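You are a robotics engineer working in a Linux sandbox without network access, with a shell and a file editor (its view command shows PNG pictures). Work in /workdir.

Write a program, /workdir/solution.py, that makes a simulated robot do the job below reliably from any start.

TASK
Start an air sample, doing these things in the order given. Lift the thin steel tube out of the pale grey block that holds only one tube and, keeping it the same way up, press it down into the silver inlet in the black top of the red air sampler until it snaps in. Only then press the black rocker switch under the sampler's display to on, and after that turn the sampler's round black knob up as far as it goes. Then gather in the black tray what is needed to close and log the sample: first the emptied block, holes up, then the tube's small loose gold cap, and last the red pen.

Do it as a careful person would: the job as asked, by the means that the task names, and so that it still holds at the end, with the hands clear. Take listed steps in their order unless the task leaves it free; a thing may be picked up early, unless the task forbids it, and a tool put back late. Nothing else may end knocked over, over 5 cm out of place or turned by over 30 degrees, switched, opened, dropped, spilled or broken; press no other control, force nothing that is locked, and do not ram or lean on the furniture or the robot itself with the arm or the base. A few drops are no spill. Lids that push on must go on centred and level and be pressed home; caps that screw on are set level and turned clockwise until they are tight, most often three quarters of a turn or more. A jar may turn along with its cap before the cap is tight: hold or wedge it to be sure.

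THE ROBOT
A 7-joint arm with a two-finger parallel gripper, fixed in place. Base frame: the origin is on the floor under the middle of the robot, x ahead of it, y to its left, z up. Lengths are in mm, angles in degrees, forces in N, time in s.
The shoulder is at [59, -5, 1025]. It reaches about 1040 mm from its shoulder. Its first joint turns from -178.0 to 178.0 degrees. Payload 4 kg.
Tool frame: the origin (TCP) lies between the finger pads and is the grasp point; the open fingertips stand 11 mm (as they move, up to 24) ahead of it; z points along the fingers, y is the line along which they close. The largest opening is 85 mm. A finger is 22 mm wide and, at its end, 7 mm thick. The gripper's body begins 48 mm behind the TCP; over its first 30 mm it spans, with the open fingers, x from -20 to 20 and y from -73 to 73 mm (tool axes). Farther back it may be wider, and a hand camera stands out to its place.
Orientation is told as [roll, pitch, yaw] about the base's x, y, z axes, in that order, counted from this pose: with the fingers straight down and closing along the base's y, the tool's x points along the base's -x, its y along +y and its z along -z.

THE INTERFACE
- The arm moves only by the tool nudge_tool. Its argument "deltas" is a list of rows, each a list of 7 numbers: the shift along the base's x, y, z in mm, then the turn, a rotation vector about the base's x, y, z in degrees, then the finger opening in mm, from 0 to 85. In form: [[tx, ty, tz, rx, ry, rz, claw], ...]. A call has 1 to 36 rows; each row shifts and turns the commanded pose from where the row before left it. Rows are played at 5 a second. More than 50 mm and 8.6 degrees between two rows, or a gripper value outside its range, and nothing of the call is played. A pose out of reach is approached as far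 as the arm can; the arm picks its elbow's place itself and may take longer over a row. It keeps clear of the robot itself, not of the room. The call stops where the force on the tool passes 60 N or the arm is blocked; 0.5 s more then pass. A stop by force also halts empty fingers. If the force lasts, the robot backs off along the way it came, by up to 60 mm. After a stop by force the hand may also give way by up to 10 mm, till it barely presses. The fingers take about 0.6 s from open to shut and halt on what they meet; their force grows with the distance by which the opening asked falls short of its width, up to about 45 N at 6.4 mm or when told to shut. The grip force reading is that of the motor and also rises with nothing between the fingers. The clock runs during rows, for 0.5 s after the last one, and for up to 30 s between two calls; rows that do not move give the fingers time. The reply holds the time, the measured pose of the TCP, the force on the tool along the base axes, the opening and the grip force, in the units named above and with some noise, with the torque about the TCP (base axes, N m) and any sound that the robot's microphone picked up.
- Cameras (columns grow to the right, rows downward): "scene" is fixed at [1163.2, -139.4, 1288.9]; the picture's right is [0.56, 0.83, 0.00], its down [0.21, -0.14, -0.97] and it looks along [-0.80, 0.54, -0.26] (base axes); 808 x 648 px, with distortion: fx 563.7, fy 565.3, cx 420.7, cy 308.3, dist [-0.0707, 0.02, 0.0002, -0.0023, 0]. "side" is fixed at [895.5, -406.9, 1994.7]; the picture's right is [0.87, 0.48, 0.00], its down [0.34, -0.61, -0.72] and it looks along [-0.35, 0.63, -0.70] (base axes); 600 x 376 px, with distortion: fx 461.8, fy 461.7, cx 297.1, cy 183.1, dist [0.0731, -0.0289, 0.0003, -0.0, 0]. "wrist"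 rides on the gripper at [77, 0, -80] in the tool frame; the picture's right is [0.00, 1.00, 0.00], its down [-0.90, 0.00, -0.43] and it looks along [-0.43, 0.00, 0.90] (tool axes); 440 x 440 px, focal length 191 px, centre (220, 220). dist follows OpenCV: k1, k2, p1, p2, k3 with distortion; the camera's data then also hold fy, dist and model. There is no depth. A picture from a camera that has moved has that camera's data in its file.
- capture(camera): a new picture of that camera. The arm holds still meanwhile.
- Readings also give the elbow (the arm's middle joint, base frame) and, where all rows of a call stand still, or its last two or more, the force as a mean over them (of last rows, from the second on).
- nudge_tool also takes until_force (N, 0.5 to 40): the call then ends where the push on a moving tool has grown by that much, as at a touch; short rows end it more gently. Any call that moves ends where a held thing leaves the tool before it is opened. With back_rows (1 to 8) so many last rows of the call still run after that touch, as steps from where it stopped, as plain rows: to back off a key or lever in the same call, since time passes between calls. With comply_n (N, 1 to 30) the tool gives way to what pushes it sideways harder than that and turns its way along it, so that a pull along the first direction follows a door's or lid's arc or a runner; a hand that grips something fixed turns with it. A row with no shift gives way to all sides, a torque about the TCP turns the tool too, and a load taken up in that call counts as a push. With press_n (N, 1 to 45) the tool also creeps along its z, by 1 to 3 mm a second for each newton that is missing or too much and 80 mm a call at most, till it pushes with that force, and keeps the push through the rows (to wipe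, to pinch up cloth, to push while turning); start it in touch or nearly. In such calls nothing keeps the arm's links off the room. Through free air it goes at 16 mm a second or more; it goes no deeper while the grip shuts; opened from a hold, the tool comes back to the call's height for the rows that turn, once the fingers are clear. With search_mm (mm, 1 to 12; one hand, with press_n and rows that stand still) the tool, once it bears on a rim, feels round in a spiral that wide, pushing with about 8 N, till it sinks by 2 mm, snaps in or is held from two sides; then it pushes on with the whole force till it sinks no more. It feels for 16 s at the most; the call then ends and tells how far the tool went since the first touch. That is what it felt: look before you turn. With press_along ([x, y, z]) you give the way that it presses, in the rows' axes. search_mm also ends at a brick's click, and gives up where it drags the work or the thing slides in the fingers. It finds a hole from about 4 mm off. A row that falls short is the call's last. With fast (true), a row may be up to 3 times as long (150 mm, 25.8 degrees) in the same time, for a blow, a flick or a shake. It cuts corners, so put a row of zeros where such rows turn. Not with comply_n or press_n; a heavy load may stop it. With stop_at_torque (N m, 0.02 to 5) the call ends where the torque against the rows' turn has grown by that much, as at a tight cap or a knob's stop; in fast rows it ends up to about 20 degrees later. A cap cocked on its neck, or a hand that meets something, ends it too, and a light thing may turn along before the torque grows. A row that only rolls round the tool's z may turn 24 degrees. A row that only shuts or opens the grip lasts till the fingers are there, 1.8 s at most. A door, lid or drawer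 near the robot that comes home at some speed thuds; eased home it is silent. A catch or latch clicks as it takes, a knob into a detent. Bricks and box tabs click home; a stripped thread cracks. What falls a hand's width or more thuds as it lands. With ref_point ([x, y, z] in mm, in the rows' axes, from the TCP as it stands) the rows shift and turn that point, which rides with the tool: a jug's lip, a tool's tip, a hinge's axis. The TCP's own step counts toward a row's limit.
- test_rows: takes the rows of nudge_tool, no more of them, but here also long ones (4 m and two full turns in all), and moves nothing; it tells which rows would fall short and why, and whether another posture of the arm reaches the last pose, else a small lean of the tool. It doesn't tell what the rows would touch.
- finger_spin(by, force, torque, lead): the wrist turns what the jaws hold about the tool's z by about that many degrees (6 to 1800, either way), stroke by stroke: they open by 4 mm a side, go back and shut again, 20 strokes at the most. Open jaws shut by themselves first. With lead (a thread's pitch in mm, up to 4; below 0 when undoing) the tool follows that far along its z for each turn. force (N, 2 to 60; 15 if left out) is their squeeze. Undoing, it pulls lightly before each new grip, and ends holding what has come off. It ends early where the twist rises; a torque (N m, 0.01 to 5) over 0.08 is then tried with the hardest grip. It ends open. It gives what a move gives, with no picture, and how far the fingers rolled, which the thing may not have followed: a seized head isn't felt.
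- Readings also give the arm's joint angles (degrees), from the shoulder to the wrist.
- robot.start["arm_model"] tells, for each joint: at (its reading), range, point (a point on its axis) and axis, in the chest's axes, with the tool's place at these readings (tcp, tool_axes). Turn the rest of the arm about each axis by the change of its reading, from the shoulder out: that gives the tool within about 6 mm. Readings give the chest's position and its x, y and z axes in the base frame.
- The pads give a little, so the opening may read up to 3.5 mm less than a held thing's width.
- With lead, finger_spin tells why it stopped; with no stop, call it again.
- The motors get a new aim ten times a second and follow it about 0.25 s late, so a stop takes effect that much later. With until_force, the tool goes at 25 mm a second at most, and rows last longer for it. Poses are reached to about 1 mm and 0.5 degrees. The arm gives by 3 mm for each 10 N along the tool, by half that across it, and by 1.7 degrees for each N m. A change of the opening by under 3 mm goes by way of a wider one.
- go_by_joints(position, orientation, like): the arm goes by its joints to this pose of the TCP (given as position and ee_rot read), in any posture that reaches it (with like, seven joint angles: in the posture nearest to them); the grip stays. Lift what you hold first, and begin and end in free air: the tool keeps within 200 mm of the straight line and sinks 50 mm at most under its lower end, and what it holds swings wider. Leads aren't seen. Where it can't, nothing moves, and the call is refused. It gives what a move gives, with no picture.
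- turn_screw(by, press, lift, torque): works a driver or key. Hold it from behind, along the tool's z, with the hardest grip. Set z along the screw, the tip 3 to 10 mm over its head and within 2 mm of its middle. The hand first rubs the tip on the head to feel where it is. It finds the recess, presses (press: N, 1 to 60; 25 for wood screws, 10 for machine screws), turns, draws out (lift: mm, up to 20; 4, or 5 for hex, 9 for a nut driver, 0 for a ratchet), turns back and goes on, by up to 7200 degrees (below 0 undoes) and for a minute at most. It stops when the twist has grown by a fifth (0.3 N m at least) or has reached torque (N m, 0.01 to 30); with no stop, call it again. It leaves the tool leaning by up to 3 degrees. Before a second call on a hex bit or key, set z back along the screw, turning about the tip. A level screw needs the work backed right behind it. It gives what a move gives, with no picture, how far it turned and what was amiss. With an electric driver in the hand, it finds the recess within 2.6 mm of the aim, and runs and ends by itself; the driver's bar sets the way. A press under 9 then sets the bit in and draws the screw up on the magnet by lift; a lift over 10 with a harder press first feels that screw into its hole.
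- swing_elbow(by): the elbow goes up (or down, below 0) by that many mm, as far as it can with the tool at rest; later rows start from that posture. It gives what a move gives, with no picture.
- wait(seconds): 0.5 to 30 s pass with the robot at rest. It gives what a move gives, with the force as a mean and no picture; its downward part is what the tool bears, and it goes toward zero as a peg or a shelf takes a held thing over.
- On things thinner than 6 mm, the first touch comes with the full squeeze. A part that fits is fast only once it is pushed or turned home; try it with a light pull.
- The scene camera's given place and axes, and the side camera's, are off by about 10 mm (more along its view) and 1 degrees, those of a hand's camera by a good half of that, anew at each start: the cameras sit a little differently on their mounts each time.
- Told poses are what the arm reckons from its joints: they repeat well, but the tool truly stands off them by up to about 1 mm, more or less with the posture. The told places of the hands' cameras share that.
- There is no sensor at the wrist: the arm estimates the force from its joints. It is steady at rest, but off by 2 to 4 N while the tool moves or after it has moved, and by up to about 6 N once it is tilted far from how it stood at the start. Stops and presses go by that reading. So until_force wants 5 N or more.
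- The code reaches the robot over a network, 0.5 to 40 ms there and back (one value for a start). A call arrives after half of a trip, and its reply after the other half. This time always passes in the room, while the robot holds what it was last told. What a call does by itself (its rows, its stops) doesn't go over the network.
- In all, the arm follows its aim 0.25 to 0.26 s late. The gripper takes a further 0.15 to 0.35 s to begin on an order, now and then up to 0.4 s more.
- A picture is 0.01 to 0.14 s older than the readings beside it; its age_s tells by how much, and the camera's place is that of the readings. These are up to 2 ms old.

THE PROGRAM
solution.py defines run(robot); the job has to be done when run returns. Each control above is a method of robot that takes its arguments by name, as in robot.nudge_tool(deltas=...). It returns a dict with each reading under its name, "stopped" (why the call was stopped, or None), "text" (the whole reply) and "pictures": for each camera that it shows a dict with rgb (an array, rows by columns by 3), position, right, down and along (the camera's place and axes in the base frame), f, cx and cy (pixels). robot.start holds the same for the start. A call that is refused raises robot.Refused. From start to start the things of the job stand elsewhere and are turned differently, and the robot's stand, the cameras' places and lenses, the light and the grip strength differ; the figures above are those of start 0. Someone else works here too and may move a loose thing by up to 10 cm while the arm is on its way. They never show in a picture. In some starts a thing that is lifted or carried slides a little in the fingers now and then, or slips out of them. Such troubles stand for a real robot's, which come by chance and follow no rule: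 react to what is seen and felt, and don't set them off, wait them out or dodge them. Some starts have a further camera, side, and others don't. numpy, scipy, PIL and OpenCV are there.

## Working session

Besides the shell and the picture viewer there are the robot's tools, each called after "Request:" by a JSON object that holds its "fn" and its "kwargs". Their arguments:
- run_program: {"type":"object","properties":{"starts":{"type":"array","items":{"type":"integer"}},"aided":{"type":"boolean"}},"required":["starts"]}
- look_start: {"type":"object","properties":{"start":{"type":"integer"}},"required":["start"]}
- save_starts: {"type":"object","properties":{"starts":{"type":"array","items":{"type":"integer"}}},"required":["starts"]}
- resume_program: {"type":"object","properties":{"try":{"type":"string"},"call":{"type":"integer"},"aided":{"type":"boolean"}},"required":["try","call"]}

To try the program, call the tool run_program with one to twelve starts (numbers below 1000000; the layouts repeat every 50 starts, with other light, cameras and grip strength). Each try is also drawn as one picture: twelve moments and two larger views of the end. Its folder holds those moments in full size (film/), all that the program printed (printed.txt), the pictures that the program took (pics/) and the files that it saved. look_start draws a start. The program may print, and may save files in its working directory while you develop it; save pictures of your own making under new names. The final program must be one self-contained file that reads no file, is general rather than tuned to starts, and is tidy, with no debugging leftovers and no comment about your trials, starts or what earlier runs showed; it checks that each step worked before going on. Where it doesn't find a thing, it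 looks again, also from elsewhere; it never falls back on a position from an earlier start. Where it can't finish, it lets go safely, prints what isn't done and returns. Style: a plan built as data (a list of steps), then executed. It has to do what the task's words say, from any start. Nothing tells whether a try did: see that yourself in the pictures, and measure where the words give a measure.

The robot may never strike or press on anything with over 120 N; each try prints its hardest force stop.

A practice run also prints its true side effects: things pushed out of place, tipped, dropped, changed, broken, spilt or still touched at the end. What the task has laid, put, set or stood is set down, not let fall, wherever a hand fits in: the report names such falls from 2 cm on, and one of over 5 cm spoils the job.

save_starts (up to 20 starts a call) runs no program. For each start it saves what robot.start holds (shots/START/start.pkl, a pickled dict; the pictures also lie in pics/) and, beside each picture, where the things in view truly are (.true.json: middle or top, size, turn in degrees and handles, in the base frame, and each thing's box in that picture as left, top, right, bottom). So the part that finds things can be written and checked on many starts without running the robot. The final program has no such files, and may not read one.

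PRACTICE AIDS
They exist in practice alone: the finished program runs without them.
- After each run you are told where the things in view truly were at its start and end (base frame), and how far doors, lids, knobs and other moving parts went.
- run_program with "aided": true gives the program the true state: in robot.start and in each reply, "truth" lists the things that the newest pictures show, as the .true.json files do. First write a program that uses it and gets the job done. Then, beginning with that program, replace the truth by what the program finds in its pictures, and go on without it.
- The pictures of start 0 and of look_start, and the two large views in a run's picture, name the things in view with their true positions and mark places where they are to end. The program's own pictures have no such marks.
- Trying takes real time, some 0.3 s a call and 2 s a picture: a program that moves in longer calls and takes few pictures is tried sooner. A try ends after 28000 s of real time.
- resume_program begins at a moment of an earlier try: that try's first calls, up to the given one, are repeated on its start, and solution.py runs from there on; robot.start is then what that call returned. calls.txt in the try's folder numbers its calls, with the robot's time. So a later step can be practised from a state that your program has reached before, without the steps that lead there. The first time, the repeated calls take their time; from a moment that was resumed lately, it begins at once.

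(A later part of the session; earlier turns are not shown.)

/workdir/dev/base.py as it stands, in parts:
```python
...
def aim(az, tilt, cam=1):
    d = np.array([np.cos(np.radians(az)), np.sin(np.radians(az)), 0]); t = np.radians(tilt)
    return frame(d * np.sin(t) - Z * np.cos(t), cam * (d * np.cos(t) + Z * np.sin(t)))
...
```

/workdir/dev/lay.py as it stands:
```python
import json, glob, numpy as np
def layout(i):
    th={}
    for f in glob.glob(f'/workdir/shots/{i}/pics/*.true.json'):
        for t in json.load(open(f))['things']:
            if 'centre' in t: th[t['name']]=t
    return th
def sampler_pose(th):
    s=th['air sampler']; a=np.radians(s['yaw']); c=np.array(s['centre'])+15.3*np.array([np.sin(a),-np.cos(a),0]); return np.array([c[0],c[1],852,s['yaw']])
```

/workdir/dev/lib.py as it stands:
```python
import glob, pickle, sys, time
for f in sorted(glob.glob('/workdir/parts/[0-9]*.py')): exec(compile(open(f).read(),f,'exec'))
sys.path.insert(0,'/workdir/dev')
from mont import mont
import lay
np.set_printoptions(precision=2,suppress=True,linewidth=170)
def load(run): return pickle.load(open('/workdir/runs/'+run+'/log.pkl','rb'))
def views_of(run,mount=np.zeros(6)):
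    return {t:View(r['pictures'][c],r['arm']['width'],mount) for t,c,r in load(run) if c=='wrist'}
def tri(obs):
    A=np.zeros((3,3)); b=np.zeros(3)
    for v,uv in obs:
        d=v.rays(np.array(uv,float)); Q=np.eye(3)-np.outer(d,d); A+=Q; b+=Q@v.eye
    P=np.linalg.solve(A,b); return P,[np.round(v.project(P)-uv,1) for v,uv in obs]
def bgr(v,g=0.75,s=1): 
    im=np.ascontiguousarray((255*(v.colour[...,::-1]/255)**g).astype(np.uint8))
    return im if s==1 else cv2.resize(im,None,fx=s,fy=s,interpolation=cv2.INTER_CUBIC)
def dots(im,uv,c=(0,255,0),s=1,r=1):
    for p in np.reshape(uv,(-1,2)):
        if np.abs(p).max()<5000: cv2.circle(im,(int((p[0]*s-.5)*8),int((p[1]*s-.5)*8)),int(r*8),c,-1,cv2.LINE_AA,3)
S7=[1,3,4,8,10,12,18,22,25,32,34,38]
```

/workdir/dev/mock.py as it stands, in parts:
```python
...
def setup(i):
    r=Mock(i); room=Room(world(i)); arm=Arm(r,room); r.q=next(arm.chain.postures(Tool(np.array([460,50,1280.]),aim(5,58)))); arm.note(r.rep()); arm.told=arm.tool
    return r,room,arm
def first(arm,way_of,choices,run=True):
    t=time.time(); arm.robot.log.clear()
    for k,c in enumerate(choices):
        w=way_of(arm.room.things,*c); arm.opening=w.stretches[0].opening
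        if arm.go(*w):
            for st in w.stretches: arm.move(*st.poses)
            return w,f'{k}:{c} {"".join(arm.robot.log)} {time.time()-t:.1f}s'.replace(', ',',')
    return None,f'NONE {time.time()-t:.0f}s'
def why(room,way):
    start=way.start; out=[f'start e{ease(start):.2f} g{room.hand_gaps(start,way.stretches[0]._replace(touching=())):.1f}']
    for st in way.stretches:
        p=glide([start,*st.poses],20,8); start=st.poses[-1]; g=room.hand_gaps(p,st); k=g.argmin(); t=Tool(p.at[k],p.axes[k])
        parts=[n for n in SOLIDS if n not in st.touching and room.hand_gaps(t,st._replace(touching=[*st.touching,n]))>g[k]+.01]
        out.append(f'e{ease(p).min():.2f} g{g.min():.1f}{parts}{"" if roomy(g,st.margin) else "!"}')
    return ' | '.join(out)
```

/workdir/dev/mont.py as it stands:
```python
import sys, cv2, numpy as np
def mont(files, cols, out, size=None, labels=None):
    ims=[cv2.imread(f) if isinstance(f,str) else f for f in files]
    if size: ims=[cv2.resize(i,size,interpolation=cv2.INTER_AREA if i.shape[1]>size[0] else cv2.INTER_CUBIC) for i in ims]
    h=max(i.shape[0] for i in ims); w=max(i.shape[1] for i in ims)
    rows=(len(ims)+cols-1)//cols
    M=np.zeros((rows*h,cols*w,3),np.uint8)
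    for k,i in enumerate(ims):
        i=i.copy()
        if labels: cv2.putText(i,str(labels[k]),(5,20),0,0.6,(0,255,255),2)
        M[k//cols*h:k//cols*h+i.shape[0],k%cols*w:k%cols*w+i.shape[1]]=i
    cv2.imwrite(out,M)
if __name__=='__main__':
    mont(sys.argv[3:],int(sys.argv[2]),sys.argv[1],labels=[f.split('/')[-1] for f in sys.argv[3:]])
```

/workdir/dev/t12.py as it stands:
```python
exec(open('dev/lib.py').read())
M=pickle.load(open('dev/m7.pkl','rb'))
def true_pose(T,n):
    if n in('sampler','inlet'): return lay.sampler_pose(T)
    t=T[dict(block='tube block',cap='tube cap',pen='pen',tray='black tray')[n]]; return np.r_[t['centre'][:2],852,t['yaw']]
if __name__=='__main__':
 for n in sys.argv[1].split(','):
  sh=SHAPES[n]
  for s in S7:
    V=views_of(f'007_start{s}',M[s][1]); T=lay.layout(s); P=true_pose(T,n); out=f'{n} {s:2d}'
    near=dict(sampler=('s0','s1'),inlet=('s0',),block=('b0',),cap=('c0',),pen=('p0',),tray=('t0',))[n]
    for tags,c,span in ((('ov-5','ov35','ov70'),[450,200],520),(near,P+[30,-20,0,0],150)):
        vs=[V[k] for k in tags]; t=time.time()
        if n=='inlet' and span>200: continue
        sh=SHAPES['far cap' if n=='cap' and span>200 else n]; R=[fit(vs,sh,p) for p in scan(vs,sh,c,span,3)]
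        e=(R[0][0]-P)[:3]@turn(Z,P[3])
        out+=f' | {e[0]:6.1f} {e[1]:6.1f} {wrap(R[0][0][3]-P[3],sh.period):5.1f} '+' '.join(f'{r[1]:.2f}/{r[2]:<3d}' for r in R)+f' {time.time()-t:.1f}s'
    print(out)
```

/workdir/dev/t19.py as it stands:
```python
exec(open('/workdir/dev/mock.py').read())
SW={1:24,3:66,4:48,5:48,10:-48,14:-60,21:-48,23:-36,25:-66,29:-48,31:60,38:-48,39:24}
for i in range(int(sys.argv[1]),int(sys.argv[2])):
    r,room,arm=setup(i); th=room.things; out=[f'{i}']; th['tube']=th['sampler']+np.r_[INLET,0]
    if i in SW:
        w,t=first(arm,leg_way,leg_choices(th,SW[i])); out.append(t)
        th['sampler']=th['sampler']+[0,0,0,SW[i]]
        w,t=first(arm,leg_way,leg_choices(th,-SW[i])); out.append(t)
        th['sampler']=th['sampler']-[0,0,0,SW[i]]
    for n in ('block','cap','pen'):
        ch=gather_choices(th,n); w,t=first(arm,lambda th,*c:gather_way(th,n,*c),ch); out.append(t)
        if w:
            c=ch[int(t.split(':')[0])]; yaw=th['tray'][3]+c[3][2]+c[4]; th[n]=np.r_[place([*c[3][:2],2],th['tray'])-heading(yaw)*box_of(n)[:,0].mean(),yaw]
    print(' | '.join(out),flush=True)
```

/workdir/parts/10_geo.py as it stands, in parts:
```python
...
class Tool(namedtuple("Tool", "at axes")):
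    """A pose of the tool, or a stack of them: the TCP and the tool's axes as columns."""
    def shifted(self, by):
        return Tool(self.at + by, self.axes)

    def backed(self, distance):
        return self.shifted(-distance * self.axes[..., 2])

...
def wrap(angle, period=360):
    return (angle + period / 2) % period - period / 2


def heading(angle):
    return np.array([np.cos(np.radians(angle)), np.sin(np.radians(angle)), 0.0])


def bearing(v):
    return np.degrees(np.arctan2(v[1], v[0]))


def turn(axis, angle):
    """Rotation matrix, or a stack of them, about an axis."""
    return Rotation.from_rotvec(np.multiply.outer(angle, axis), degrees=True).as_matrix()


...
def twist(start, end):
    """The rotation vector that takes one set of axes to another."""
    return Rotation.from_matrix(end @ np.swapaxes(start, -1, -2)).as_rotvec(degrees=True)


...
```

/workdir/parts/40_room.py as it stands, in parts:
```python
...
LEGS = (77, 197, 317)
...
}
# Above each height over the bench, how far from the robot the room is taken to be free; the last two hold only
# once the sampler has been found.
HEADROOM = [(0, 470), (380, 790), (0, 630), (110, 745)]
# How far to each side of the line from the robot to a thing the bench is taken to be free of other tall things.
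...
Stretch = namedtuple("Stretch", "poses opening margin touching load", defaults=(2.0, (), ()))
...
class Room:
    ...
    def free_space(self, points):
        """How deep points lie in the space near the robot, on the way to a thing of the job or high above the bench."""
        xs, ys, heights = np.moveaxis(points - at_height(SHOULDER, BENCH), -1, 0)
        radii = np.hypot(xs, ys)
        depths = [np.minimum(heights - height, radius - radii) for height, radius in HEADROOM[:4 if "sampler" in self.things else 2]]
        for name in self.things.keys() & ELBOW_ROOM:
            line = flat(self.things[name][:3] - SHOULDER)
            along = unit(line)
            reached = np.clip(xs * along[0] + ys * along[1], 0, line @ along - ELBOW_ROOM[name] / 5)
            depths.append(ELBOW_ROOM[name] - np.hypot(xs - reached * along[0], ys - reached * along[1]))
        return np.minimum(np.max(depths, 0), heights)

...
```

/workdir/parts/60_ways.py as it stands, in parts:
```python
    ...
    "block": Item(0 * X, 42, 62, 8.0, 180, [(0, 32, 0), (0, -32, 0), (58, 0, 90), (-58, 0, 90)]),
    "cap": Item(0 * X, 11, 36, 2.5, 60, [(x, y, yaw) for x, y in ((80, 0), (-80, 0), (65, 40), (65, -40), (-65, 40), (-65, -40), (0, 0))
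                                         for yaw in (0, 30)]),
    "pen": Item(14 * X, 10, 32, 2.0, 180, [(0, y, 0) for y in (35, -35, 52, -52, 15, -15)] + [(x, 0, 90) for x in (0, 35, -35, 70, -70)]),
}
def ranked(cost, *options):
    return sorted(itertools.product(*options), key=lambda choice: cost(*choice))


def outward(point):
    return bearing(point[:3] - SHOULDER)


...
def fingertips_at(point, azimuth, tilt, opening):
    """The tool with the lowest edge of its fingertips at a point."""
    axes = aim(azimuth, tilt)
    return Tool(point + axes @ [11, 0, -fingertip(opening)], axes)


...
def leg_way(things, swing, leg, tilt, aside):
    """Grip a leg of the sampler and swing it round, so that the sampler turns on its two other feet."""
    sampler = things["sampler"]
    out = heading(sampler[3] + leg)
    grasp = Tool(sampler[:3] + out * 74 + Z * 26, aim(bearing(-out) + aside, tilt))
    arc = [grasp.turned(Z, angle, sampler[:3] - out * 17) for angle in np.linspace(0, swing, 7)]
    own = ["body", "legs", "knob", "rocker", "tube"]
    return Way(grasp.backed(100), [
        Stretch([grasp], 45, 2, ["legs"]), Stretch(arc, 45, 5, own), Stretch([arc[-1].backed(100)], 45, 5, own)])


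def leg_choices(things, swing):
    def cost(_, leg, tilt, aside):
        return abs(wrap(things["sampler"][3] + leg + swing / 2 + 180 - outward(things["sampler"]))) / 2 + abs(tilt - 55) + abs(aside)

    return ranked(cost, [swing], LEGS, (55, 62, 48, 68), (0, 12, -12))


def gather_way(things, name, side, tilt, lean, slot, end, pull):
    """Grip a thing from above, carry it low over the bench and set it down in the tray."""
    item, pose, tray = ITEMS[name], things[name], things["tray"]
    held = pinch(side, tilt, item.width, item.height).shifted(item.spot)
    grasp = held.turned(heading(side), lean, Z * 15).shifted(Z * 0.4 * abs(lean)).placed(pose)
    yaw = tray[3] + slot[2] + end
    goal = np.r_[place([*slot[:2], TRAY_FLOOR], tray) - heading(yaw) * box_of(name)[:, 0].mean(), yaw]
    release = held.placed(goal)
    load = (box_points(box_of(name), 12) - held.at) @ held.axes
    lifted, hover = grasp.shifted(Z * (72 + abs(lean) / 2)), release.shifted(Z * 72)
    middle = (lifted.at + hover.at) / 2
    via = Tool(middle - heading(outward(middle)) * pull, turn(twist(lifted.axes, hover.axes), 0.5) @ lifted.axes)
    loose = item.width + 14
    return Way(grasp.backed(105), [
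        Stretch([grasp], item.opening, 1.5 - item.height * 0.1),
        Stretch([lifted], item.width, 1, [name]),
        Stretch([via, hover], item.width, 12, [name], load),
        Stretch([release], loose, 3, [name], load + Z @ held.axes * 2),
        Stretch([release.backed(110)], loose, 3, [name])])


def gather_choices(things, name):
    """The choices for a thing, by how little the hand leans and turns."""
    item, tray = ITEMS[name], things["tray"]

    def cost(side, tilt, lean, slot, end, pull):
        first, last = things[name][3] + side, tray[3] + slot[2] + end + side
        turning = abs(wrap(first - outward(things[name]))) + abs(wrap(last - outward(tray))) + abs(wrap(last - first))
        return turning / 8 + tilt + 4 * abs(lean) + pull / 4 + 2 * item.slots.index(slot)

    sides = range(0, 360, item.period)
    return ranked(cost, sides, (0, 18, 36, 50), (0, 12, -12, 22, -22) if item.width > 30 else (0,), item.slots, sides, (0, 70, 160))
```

```bash
cd /workdir && python - <<'EOF'
exec(open('/workdir/dev/mock.py').read())
for i,sw in ((3,66),(25,-66),(10,-48),(1,24)):
    r,room,arm=setup(i); th=room.things; th.pop('tube');print(i)
    for t in (48,55,62,68):print('  ',t,why(room,leg_way(th,sw,77,t,0)))
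r,room,arm=setup(26); th=room.things; th.pop('tube'); print(th)
for c in gather_choices(th,'block')[:300:40]: print(c,why(room,gather_way(th,'block',*c)))
EOF
```

```text
3
   48 start e1.00 g45.8 | e1.00 g-11.5['body']! | e1.00 g3.3[]! | e1.00 g3.3[]
   55 start e0.82 g54.3 | e0.82 g3.3['body'] | e1.00 g3.8['tray']! | e1.00 g4.5[]
   62 start e0.26 g53.0 | e0.26 g6.1[] | e1.00 g-2.9[]! | e1.00 g-9.0[]!
   68 start e-0.09 g44.3 | e-0.09 g-0.8['pen']! | e1.00 g-32.1[]! | e1.00 g-32.1[]
25
   48 start e1.00 g45.8 | e1.00 g-11.5['body']! | e0.08 g-19.1[]! | e-0.46 g-32.6[]!
   55 start e1.00 g54.3 | e1.00 g3.3['body'] | e-0.03 g-20.7[]! | e-0.60 g-44.9[]!
   62 start e0.65 g53.0 | e0.65 g6.1[] | e-0.13 g-24.0[]! | e-0.73 g-57.7[]!
   68 start e0.46 g44.3 | e0.46 g6.8[] | e-0.23 g-27.3[]! | e-0.84 g-67.8[]!
10
   48 start e1.00 g45.8 | e1.00 g-11.5['body']! | e-1.53 g3.3[]! | e-2.20 g3.3[]
   55 start e1.00 g54.3 | e1.00 g3.3['body'] | e-1.69 g4.5[]! | e-2.39 g-1.4[]!
   62 start e1.00 g47.4 | e1.00 g6.1[] | e-1.84 g6.1[] | e-2.57 g-21.4[]!
   68 start e1.00 g29.4 | e1.00 g6.8[] | e-1.95 g6.8[] | e-2.72 g-36.0[]!
1
   48 start e1.00 g45.8 | e1.00 g-11.5['body']! | e-0.13 g-43.2[]! | e-0.24 g-53.3[]!
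   55 start e1.00 g53.4 | e1.00 g3.3['body'] | e-0.10 g-52.4[]! | e-0.20 g-55.5[]!
   62 start e1.00 g14.5 | e1.00 g6.1[] | e-0.09 g-52.3[]! | e-0.18 g-58.4[]!
   68 start e1.00 g-3.9 | e1.00 g-3.9['tray']! | e-0.10 g-52.6[]! | e-0.20 g-61.0[]!
{'sampler': array([ 404.63,  567.24,  852.  , -132.  ]), 'block': array([221., 603., 852.,  59.]), 'cap': array([262., 445., 852., -45.]), 'pen': array([ 285.95,  331.76,  852.  , -106.  ]), 'tray': array([ 653.,  114.,  852., -136.]), 'inlet': array([ 404.63,  567.24,  852.  , -132.  ]), 'robot': array([0., 0., 0., 0.])}
(0, 0, 0, (0, 32, 0), 180, 0) start e0.57 g8.0 | e0.57 g8.0['knob'] | e0.72 g8.0[] | e0.72 g-71.4['body']! | e0.74 g4.0[] | e0.56 g10.4['tray']
(180, 0, 0, (58, 0, 90), 180, 70) start e0.57 g8.0 | e0.57 g8.0['knob'] | e0.72 g8.0[] | e0.72 g-17.5['body']! | e1.00 g4.0[] | e1.00 g10.9['tray']
(0, 0, 12, (58, 0, 90), 0, 0) start e0.80 g-24.9 | e0.80 g-39.7['body']! | e0.88 g-39.7['body'] | e0.88 g-73.3['body']! | e1.00 g4.0[] | e1.00 g10.9['tray']
(0, 0, 0, (0, -32, 0), 0, 160) start e0.57 g8.0 | e0.57 g8.0['knob'] | e0.72 g8.0[] | e0.72 g-9.4['body']! | e1.00 g4.0[] | e0.95 g10.4['tray']
(180, 50, 0, (-58, 0, 90), 180, 0) start e-2.81 g-131.9 | e-2.81 g-131.9[] | e-1.84 g-63.7[]! | e-1.84 g-110.6['body']! | e1.00 g-0.1[]! | e1.00 g-4.4[]!
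(0, 0, -12, (-58, 0, 90), 180, 70) start e0.24 g52.0 | e0.24 g8.4['block'] | e0.45 g7.0[] | e0.37 g-46.0['body']! | e0.37 g4.0[] | e0.20 g10.9['tray']
(0, 50, 12, (0, -32, 0), 180, 0) start e1.00 g73.4 | e1.00 g5.3['block'] | e1.00 g7.0[] | e0.98 g-15.8['body']! | e1.00 g-2.8['tray']! | e1.00 g-2.8['tray']!
(180, 0, -12, (0, -32, 0), 0, 70) start e0.80 g-24.9 | e0.80 g-39.7['body']! | e0.88 g-39.7['body'] | e0.88 g-36.5['body']! | e1.00 g4.0[] | e0.95 g10.4['tray']
```

```bash
cd /workdir && cat runs/008_start25/printed.txt | cut -c1-170 | head -30; python - <<'EOF'
exec(open('/workdir/dev/lib.py').read())
V=views_of('008_start25'); V.update({k+'_':v for k,v in views_of('005_start0').items()})
print(list(V))
def crop(k,x,y,r): return cv2.resize(bgr(V[k],0.5)[y-r:y+r,x-r:x+r],(450,450),interpolation=cv2.INTER_CUBIC)
mont([crop('pre',220,220,110),crop('in',220,250,110),crop('grip',220,250,110),crop('g0_',370,250,65),crop('b_',340,200,65),crop('out',220,220,110)],3,'dev/a.png')
EOF
```

```text
[  11.6   37.1  -47.2  129.5  106.5   70.9 -145.5]
in 19.2 p [599.4, 163.6, 877.5] F [-0.9, -1.5, 2.2] T [0.37, 0.28, 0.18] w 45.2 0.2 
grip 20.7 p [599.0, 163.1, 877.6] F [-2.0, -4.6, 2.0] T [0.01, 0.05, 0.68] w 12.0 26.8 
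     ['mean force: [-1.46, -2.11, 1.96]']
drag 22.1 p [598.2, 164.6, 877.5] F [6.9, -7.2, 0.2] T [0.04, 0.33, 0.77] w 13.1 26.5 
{'name': 'air sampler', 'centre': [655.0, 151.0, 1025.0], 'size': [198.0, 169.0, 346.0], 'yaw': 92.0, 'tilt': 0, 'foot_top_z': [852.0, 1198.0]}
drag 23.6 p [589.7, 177.2, 877.5] F [4.4, -3.5, 3.0] T [0.21, 0.89, 0.86] w 12.3 26.9 
{'name': 'air sampler', 'centre': [646.0, 157.0, 1025.0], 'size': [198.0, 169.0, 346.0], 'yaw': 86.0, 'tilt': 0, 'foot_top_z': [852.0, 1198.0]}
drag 25.1 p [589.4, 177.4, 877.5] F [8.4, -2.0, 4.0] T [0.16, 0.46, 0.83] w 13.7 26.5 
{'name': 'air sampler', 'centre': [646.0, 157.0, 1025.0], 'size': [198.0, 169.0, 346.0], 'yaw': 86.0, 'tilt': 0, 'foot_top_z': [852.0, 1198.0]}
drag 26.6 p [588.0, 178.1, 877.6] F [13.8, -3.4, 1.9] T [-0.17, 0.56, 0.62] w 15.2 26.8 
{'name': 'air sampler', 'centre': [644.0, 157.0, 1025.0], 'size': [198.0, 169.0, 346.0], 'yaw': 85.0, 'tilt': 0, 'foot_top_z': [852.0, 1198.0]}
drag 28.0 p [581.8, 183.9, 877.4] F [9.8, -8.0, 1.0] T [0.08, 0.44, 0.84] w 15.2 26.8 
{'name': 'air sampler', 'centre': [638.0, 160.0, 1025.0], 'size': [198.0, 169.0, 346.0], 'yaw': 82.0, 'tilt': 0, 'foot_top_z': [852.0, 1198.0]}
drag 29.5 p [580.0, 188.3, 877.4] F [9.0, -9.8, 0.9] T [0.02, 0.67, 0.79] w 16.0 27.3 
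{'name': 'air sampler', 'centre': [635.0, 162.0, 1025.0], 'size': [198.0, 169.0, 346.0], 'yaw': 80.0, 'tilt': 0, 'foot_top_z': [852.0, 1198.0]}
open 31.4 p [579.8, 188.7, 877.3] F [0.5, -1.3, 1.5] T [0.44, 0.15, 0.13] w 44.8 0.1 
     ['mean force: [1.4, -2.07, 1.87]']
{'name': 'air sampler', 'centre': [635.0, 162.0, 1025.0], 'size': [198.0, 169.0, 346.0], 'yaw': 80.0, 'tilt': 0, 'foot_top_z': [852.0, 1198.0]}
['h', 'pre', 'in', 'grip', 'd1', 'd2', 'd3', 'd4', 'd5', 'd6', 'out', 'b_', 'g0_', 'g1_', 'g2_', 'i0_', 'i1_', 'i2_', 'i3_', 'i4_', 'i5_', 's0_', 's1_', 'k0_', 'k1_', 'k2_', 'k3_', 'k4_', 'k5_', 'k6_']
```

View /workdir/dev/a.png

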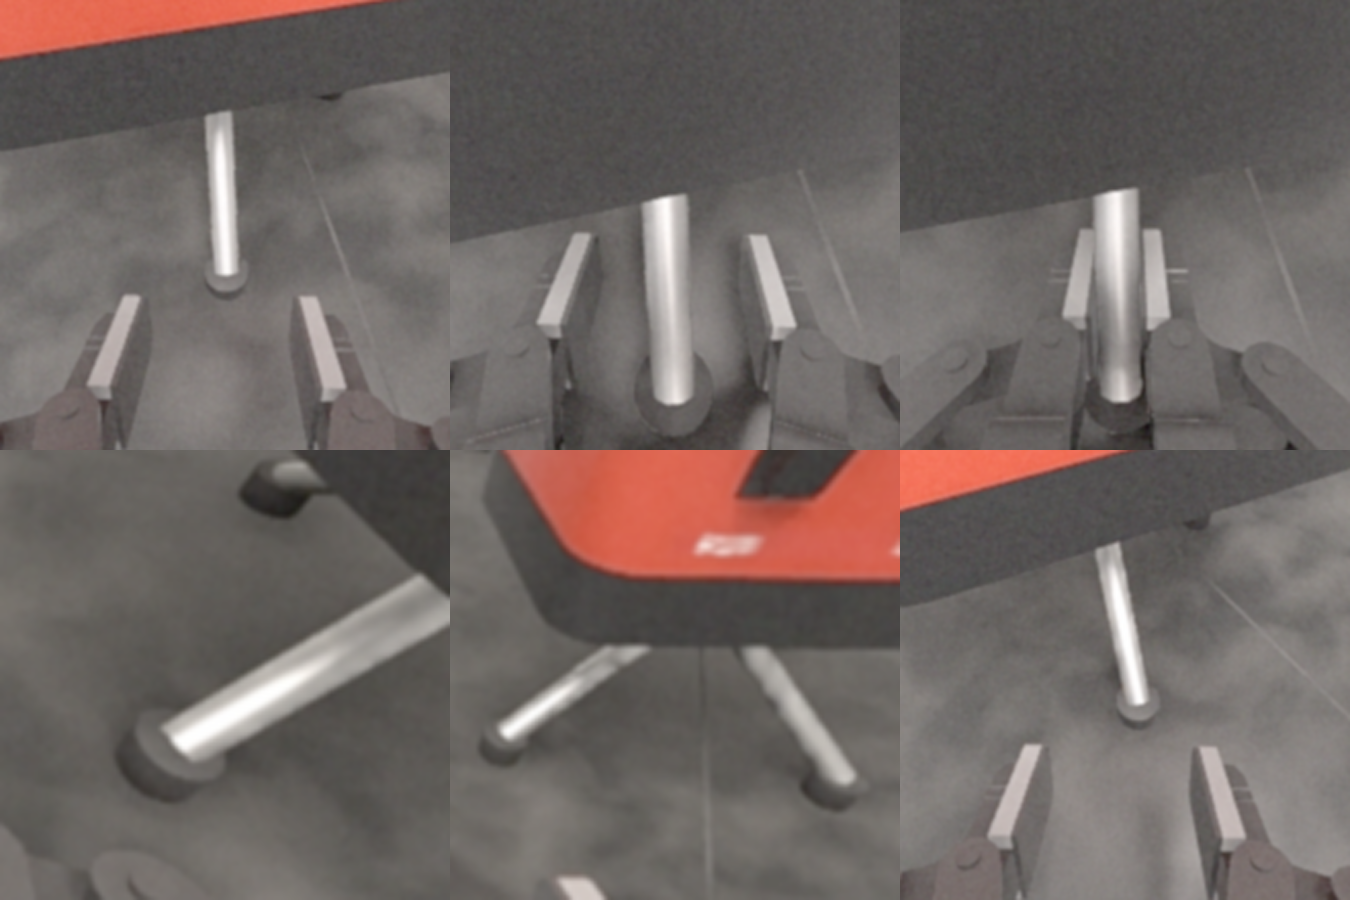

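```bash
cd /workdir && python - <<'EOF'
s=open('parts/60_ways.py').read()
s=s.replace('''    grasp = Tool(sampler[:3] + out * 74 + Z * 26, aim(bearing(-out) + aside, tilt))
''','''    grasp = fingertips_at(sampler[:3] + out * 76 + Z * 12, bearing(-out) + aside, tilt, 12)
''')
s=s.replace('''Stretch(arc, 45, 5, own), Stretch([arc[-1].backed(100)], 45, 5, own)])''','''Stretch(arc, 45, 4, own), Stretch([arc[-1].backed(100)], 45, 4, own)])''')
s=s.replace('''    def cost(_, leg, tilt, aside):
        return abs(wrap(things["sampler"][3] + leg + swing / 2 + 180 - outward(things["sampler"]))) / 2 + abs(tilt - 55) + abs(aside)

    return ranked(cost, [swing], LEGS, (55, 62, 48, 68), (0, 12, -12))''','''    def cost(part, leg, tilt, aside):
        off_line = wrap(things["sampler"][3] + leg + part / 2 + 180 - outward(things["sampler"]))
        return 3 * abs(swing - part) + abs(off_line) / 2 + abs(tilt - 55) + abs(aside)

    return ranked(cost, [swing, swing * 0.65, swing * 0.35], LEGS, (55, 60, 65, 50), (0, 8, -8))''')
s=s.replace('''[(x, y, yaw) for x, y in ((80, 0), (-80, 0), (65, 40), (65, -40), (-65, 40), (-65, -40), (0, 0))
                                         for yaw in (0, 30)]),''','''[(x, 0, yaw) for x in (90, -90, 45, -45) for yaw in (30, 0)]),''')
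s=s.replace('''[(0, y, 0) for y in (35, -35, 52, -52, 15, -15)] + [(x, 0, 90) for x in (0, 35, -35, 70, -70)]),''','''[(0, y, 0) for y in (38, -38, 55, -55)] + [(x, 0, 90) for x in (15, -15, 60, -60)]),''')
s=s.replace('''    middle = (lifted.at + hover.at) / 2
    via = Tool(middle - heading(outward(middle)) * pull, turn(twist(lifted.axes, hover.axes), 0.5) @ lifted.axes)
''','''    via = lifted.shifted(0.3 * (hover.at - lifted.at) - heading(outward(pose)) * pull)
''')
s=s.replace('(0, 70, 160))','(0, 60, 130))')
open('parts/60_ways.py','w').write(s)
s=open('parts/40_room.py').read()
s=s.replace('HEADROOM = [(0, 470), (380, 790), (0, 630), (110, 745)]','HEADROOM = [(0, 470), (380, 790), (0, 630), (70, 680), (110, 745)]').replace('HEADROOM[:4 if','HEADROOM[:5 if').replace('the last two hold','the last three hold')
open('parts/40_room.py','w').write(s)
s=open('dev/t19.py').read()
a=s.index('        w,t=first(arm,leg_way'); b=s.index("    for n in ('block'")
s=s[:a]+'''        for goal in (SW[i],-SW[i]):
            while abs(goal)>5:
                ch=leg_choices(th,goal); w,t=first(arm,leg_way,ch); out.append(re.sub(r'\\.\\d{3,}','',t))
                if not w: break
                p=ch[int(t.split(':')[0])][0]; goal-=p; th['sampler']=th['sampler']+[0,0,0,p]
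        th['sampler']=th['inlet']; out.append('\\n    ')
'''+s[b:]
open('dev/t19.py','w').write('import re\n'+s)
EOF
(timeout 500 python dev/t19.py 0 20 > /tmp/a.txt 2>&1 & timeout 500 python dev/t19.py 20 40 > /tmp/b.txt 2>&1; wait); cat /tmp/a.txt /tmp/b.txt | sed 's/JJ*/J/g;s/ [0-9.]*s//g'
```

```text
0 | 3:(180,0,0,(0,-32,0),0,0)  | 25:(120,0,0,(90,0,0),60,0)  | 4:(0,0,0,(0,38,0),180,0) 
1 | 28:(15,77,55,-8) J | 28:(5,77,55,-8)  | 4:(-24,77,55,-8) J | 
     | 6:(0,18,0,(58,0,90),0,0) J | 3:(120,0,0,(-90,0,30),300,0)  | 8:(0,0,0,(-15,0,90),0,0) 
2 | 7:(180,18,0,(58,0,90),0,0) J | 4:(120,0,0,(-90,0,30),120,0)  | 12:(180,0,0,(-15,0,90),0,0) 
3 | 2:(66,77,50,0) J | 0:(-66,77,55,0)  | 
     | 11:(0,18,0,(58,0,90),180,0) J | 14:(60,0,0,(-90,0,30),180,0)  | 9:(180,0,0,(-15,0,90),0,0) 
4 | 2:(48,77,50,0) J | 2:(-48,77,50,0) J | 
     | 15:(180,0,0,(58,0,90),0,60) J | 46:(0,0,0,(-90,0,30),60,0)  | 14:(0,0,0,(-15,0,90),0,0) 
5 | 24:(31,77,55,0) J | 6:(16,317,65,0) J | 66:(-16,317,65,0)  | 2:(-31,77,50,0) J | 
     | 0:(180,0,0,(58,0,90),180,0) J | 2:(120,0,0,(-90,0,30),300,0)  | 6:(180,0,0,(-15,0,90),180,0) 
6 | 0:(0,0,0,(0,32,0),0,0)  | 3:(120,0,0,(90,0,0),240,0)  | 2:(180,0,0,(0,-38,0),180,0) 
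7 | 0:(180,0,0,(58,0,90),0,0)  | 5:(120,0,0,(-90,0,30),120,0)  | 5:(180,0,0,(-15,0,90),0,0) 
8 | 27:(0,36,0,(58,0,90),180,0) J | 37:(180,0,0,(-90,0,30),60,0)  | 8:(180,0,0,(-15,0,90),0,0) 
9 | 32:(180,18,0,(-58,0,90),180,60) J | 25:(180,0,0,(90,0,30),240,0)  | 0:(180,0,0,(15,0,90),180,0) 
10 | 34:(-31,197,60,-8) J | 5:(-16,197,65,0)  | 29:(31,197,65,0)  | 3:(16,77,55,0) J | 
     | 180:(0,18,12,(0,32,0),180,60)  | 32:(120,0,0,(90,0,0),60,60) J | 1:(180,0,0,(0,-38,0),0,0) 
11 | 7:(180,18,0,(58,0,90),180,0)  | 3:(120,0,0,(-90,0,30),300,0)  | 130:(0,18,0,(-15,0,90),0,0) J
12 | 0:(180,0,0,(58,0,90),180,0) J | 4:(120,0,0,(-90,0,30),300,0)  | 1:(180,0,0,(-15,0,90),180,0) 
13 | 369:(180,18,-12,(0,32,0),180,130)  | 126:(0,0,0,(-90,0,0),0,0) J | 1:(0,0,0,(0,-38,0),0,0) 
14 | 25:(-39.0,77,55,0) J | 26:(-21.0,77,50,8) J | 18:(60,77,50,8) J | 
     | 4:(180,0,0,(0,32,0),0,0) J | 20:(60,0,0,(90,0,0),120,0)  | 4:(180,0,0,(0,-38,0),0,0) 
15 | 58:(180,0,12,(0,32,0),0,0) J | 1:(120,0,0,(90,0,0),60,0)  | 1:(180,0,0,(0,-38,0),0,0) 
16 | 35:(180,0,0,(0,32,0),180,130) J | 7:(120,0,0,(-90,0,0),240,0)  | 1:(0,0,0,(0,-38,0),0,0) 
17 | 7:(0,18,0,(58,0,90),0,0) J | 4:(60,0,0,(-90,0,30),0,0)  | 6:(0,0,0,(-15,0,90),0,0) 
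18 | 0:(180,0,0,(0,32,0),180,0)  | 48:(180,0,0,(90,0,0),180,0)  | 5:(0,0,0,(0,-38,0),180,0) 
19 | 0:(180,0,0,(58,0,90),180,0) J | 4:(120,0,0,(-90,0,30),300,0)  | 3:(0,0,0,(-15,0,90),0,0) 
20 | 0:(0,0,0,(0,32,0),180,0) J | 1:(120,0,0,(90,0,0),60,0)  | 1:(0,0,0,(0,-38,0),180,0) 
21 | 7:(-48,197,60,-8) J | 5:(48,197,65,0) J | 
     | 6:(0,18,0,(0,32,0),180,0) J | 3:(120,0,0,(90,0,0),60,0)  | 1:(0,0,0,(0,-38,0),180,0) 
22 | 8:(0,18,0,(58,0,90),180,0)  | 50:(180,0,0,(-90,0,30),60,0)  | 1:(180,0,0,(-15,0,90),0,0) 
23 | 5:(-36,197,65,0) J | 5:(36,197,65,0)  | 
     | 7:(180,18,0,(58,0,90),0,0) J | 3:(120,0,0,(-90,0,30),120,0)  | 1:(180,0,0,(-15,0,90),0,0) 
24 | 180:(180,0,12,(-58,0,90),0,60) J | 10:(120,0,0,(45,0,30),240,0)  | 9:(180,0,0,(15,0,90),0,0) 
25 | 25:(-42.9,77,55,0) J | 5:(-23.1,197,65,0) J | 4:(66,77,55,8) J | 
     | 0:(0,0,0,(0,32,0),0,0) J | 9:(60,0,0,(90,0,0),300,0)  | 2:(180,0,0,(0,-38,0),180,0) 
26 | NONE | 19:(0,0,0,(90,0,30),60,0) J | 0:(180,0,0,(0,38,0),0,0) 
27 | 0:(0,0,0,(0,32,0),180,0) J | 3:(120,0,0,(90,0,0),60,0)  | 1:(180,0,0,(0,-38,0),0,0) 
28 | 89:(0,18,0,(0,32,0),0,130) J | 412:(120,36,0,(90,0,30),180,0) J | 5:(180,0,0,(0,-38,0),180,0) 
29 | 36:(-31,77,55,8) J | 5:(-16,197,65,0) J | 29:(31,197,65,0)  | 0:(16,77,55,0) J | 
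     | 1:(0,0,0,(0,-32,0),0,0) J | 32:(120,0,0,(90,0,0),60,0)  | 4:(180,0,0,(0,38,0),180,0) 
30 | 13:(0,18,0,(0,32,0),0,0)  | 34:(180,0,0,(90,0,0),180,0) J | 6:(180,0,0,(0,-38,0),0,0) 
31 | 24:(39.0,77,55,0) J | 22:(21.0,317,65,8) J | 9:(-60,77,50,-8) J | 
     | 6:(0,18,0,(0,32,0),0,0) J | 3:(120,0,0,(90,0,0),240,0)  | 1:(0,0,0,(0,-38,0),0,0) 
32 | 0:(0,0,0,(0,32,0),0,0)  | 1:(120,0,0,(90,0,0),240,0)  | 1:(0,0,0,(0,-38,0),0,0) 
33 | 8:(0,18,0,(58,0,90),180,0) J | 45:(180,0,0,(-90,0,30),60,0)  | 3:(180,0,0,(-15,0,90),0,0) 
34 | 10:(180,18,0,(0,32,0),0,0)  | 1:(120,0,0,(90,0,0),60,0)  | 85:(180,36,0,(0,-55,0),0,0) J
35 | 10:(180,0,0,(0,32,0),180,60) J | 33:(60,0,0,(90,0,0),120,0)  | 3:(180,0,0,(0,-38,0),180,0) 
36 | 1:(0,0,0,(0,32,0),0,0) J | 32:(60,0,0,(-90,0,0),300,0)  | 1:(0,0,0,(0,-38,0),0,0) 
37 | 0:(0,0,0,(0,32,0),0,0)  | 264:(60,36,0,(90,0,30),240,0)  | 2:(0,0,0,(0,-38,0),0,0) 
38 | 7:(-48,197,60,-8)  | 7:(48,197,60,-8) J | 
     | 6:(0,18,0,(58,0,90),0,0) J | 4:(120,0,0,(-90,0,30),300,0)  | 15:(180,0,0,(-15,0,90),180,0) 
39 | 20:(24,317,65,8) J | 20:(-24,317,65,8)  | 
     | 4:(0,18,0,(0,32,0),0,0)  | 2:(120,0,0,(90,0,0),240,0)  | 1:(180,0,0,(0,-38,0),180,0) 
```

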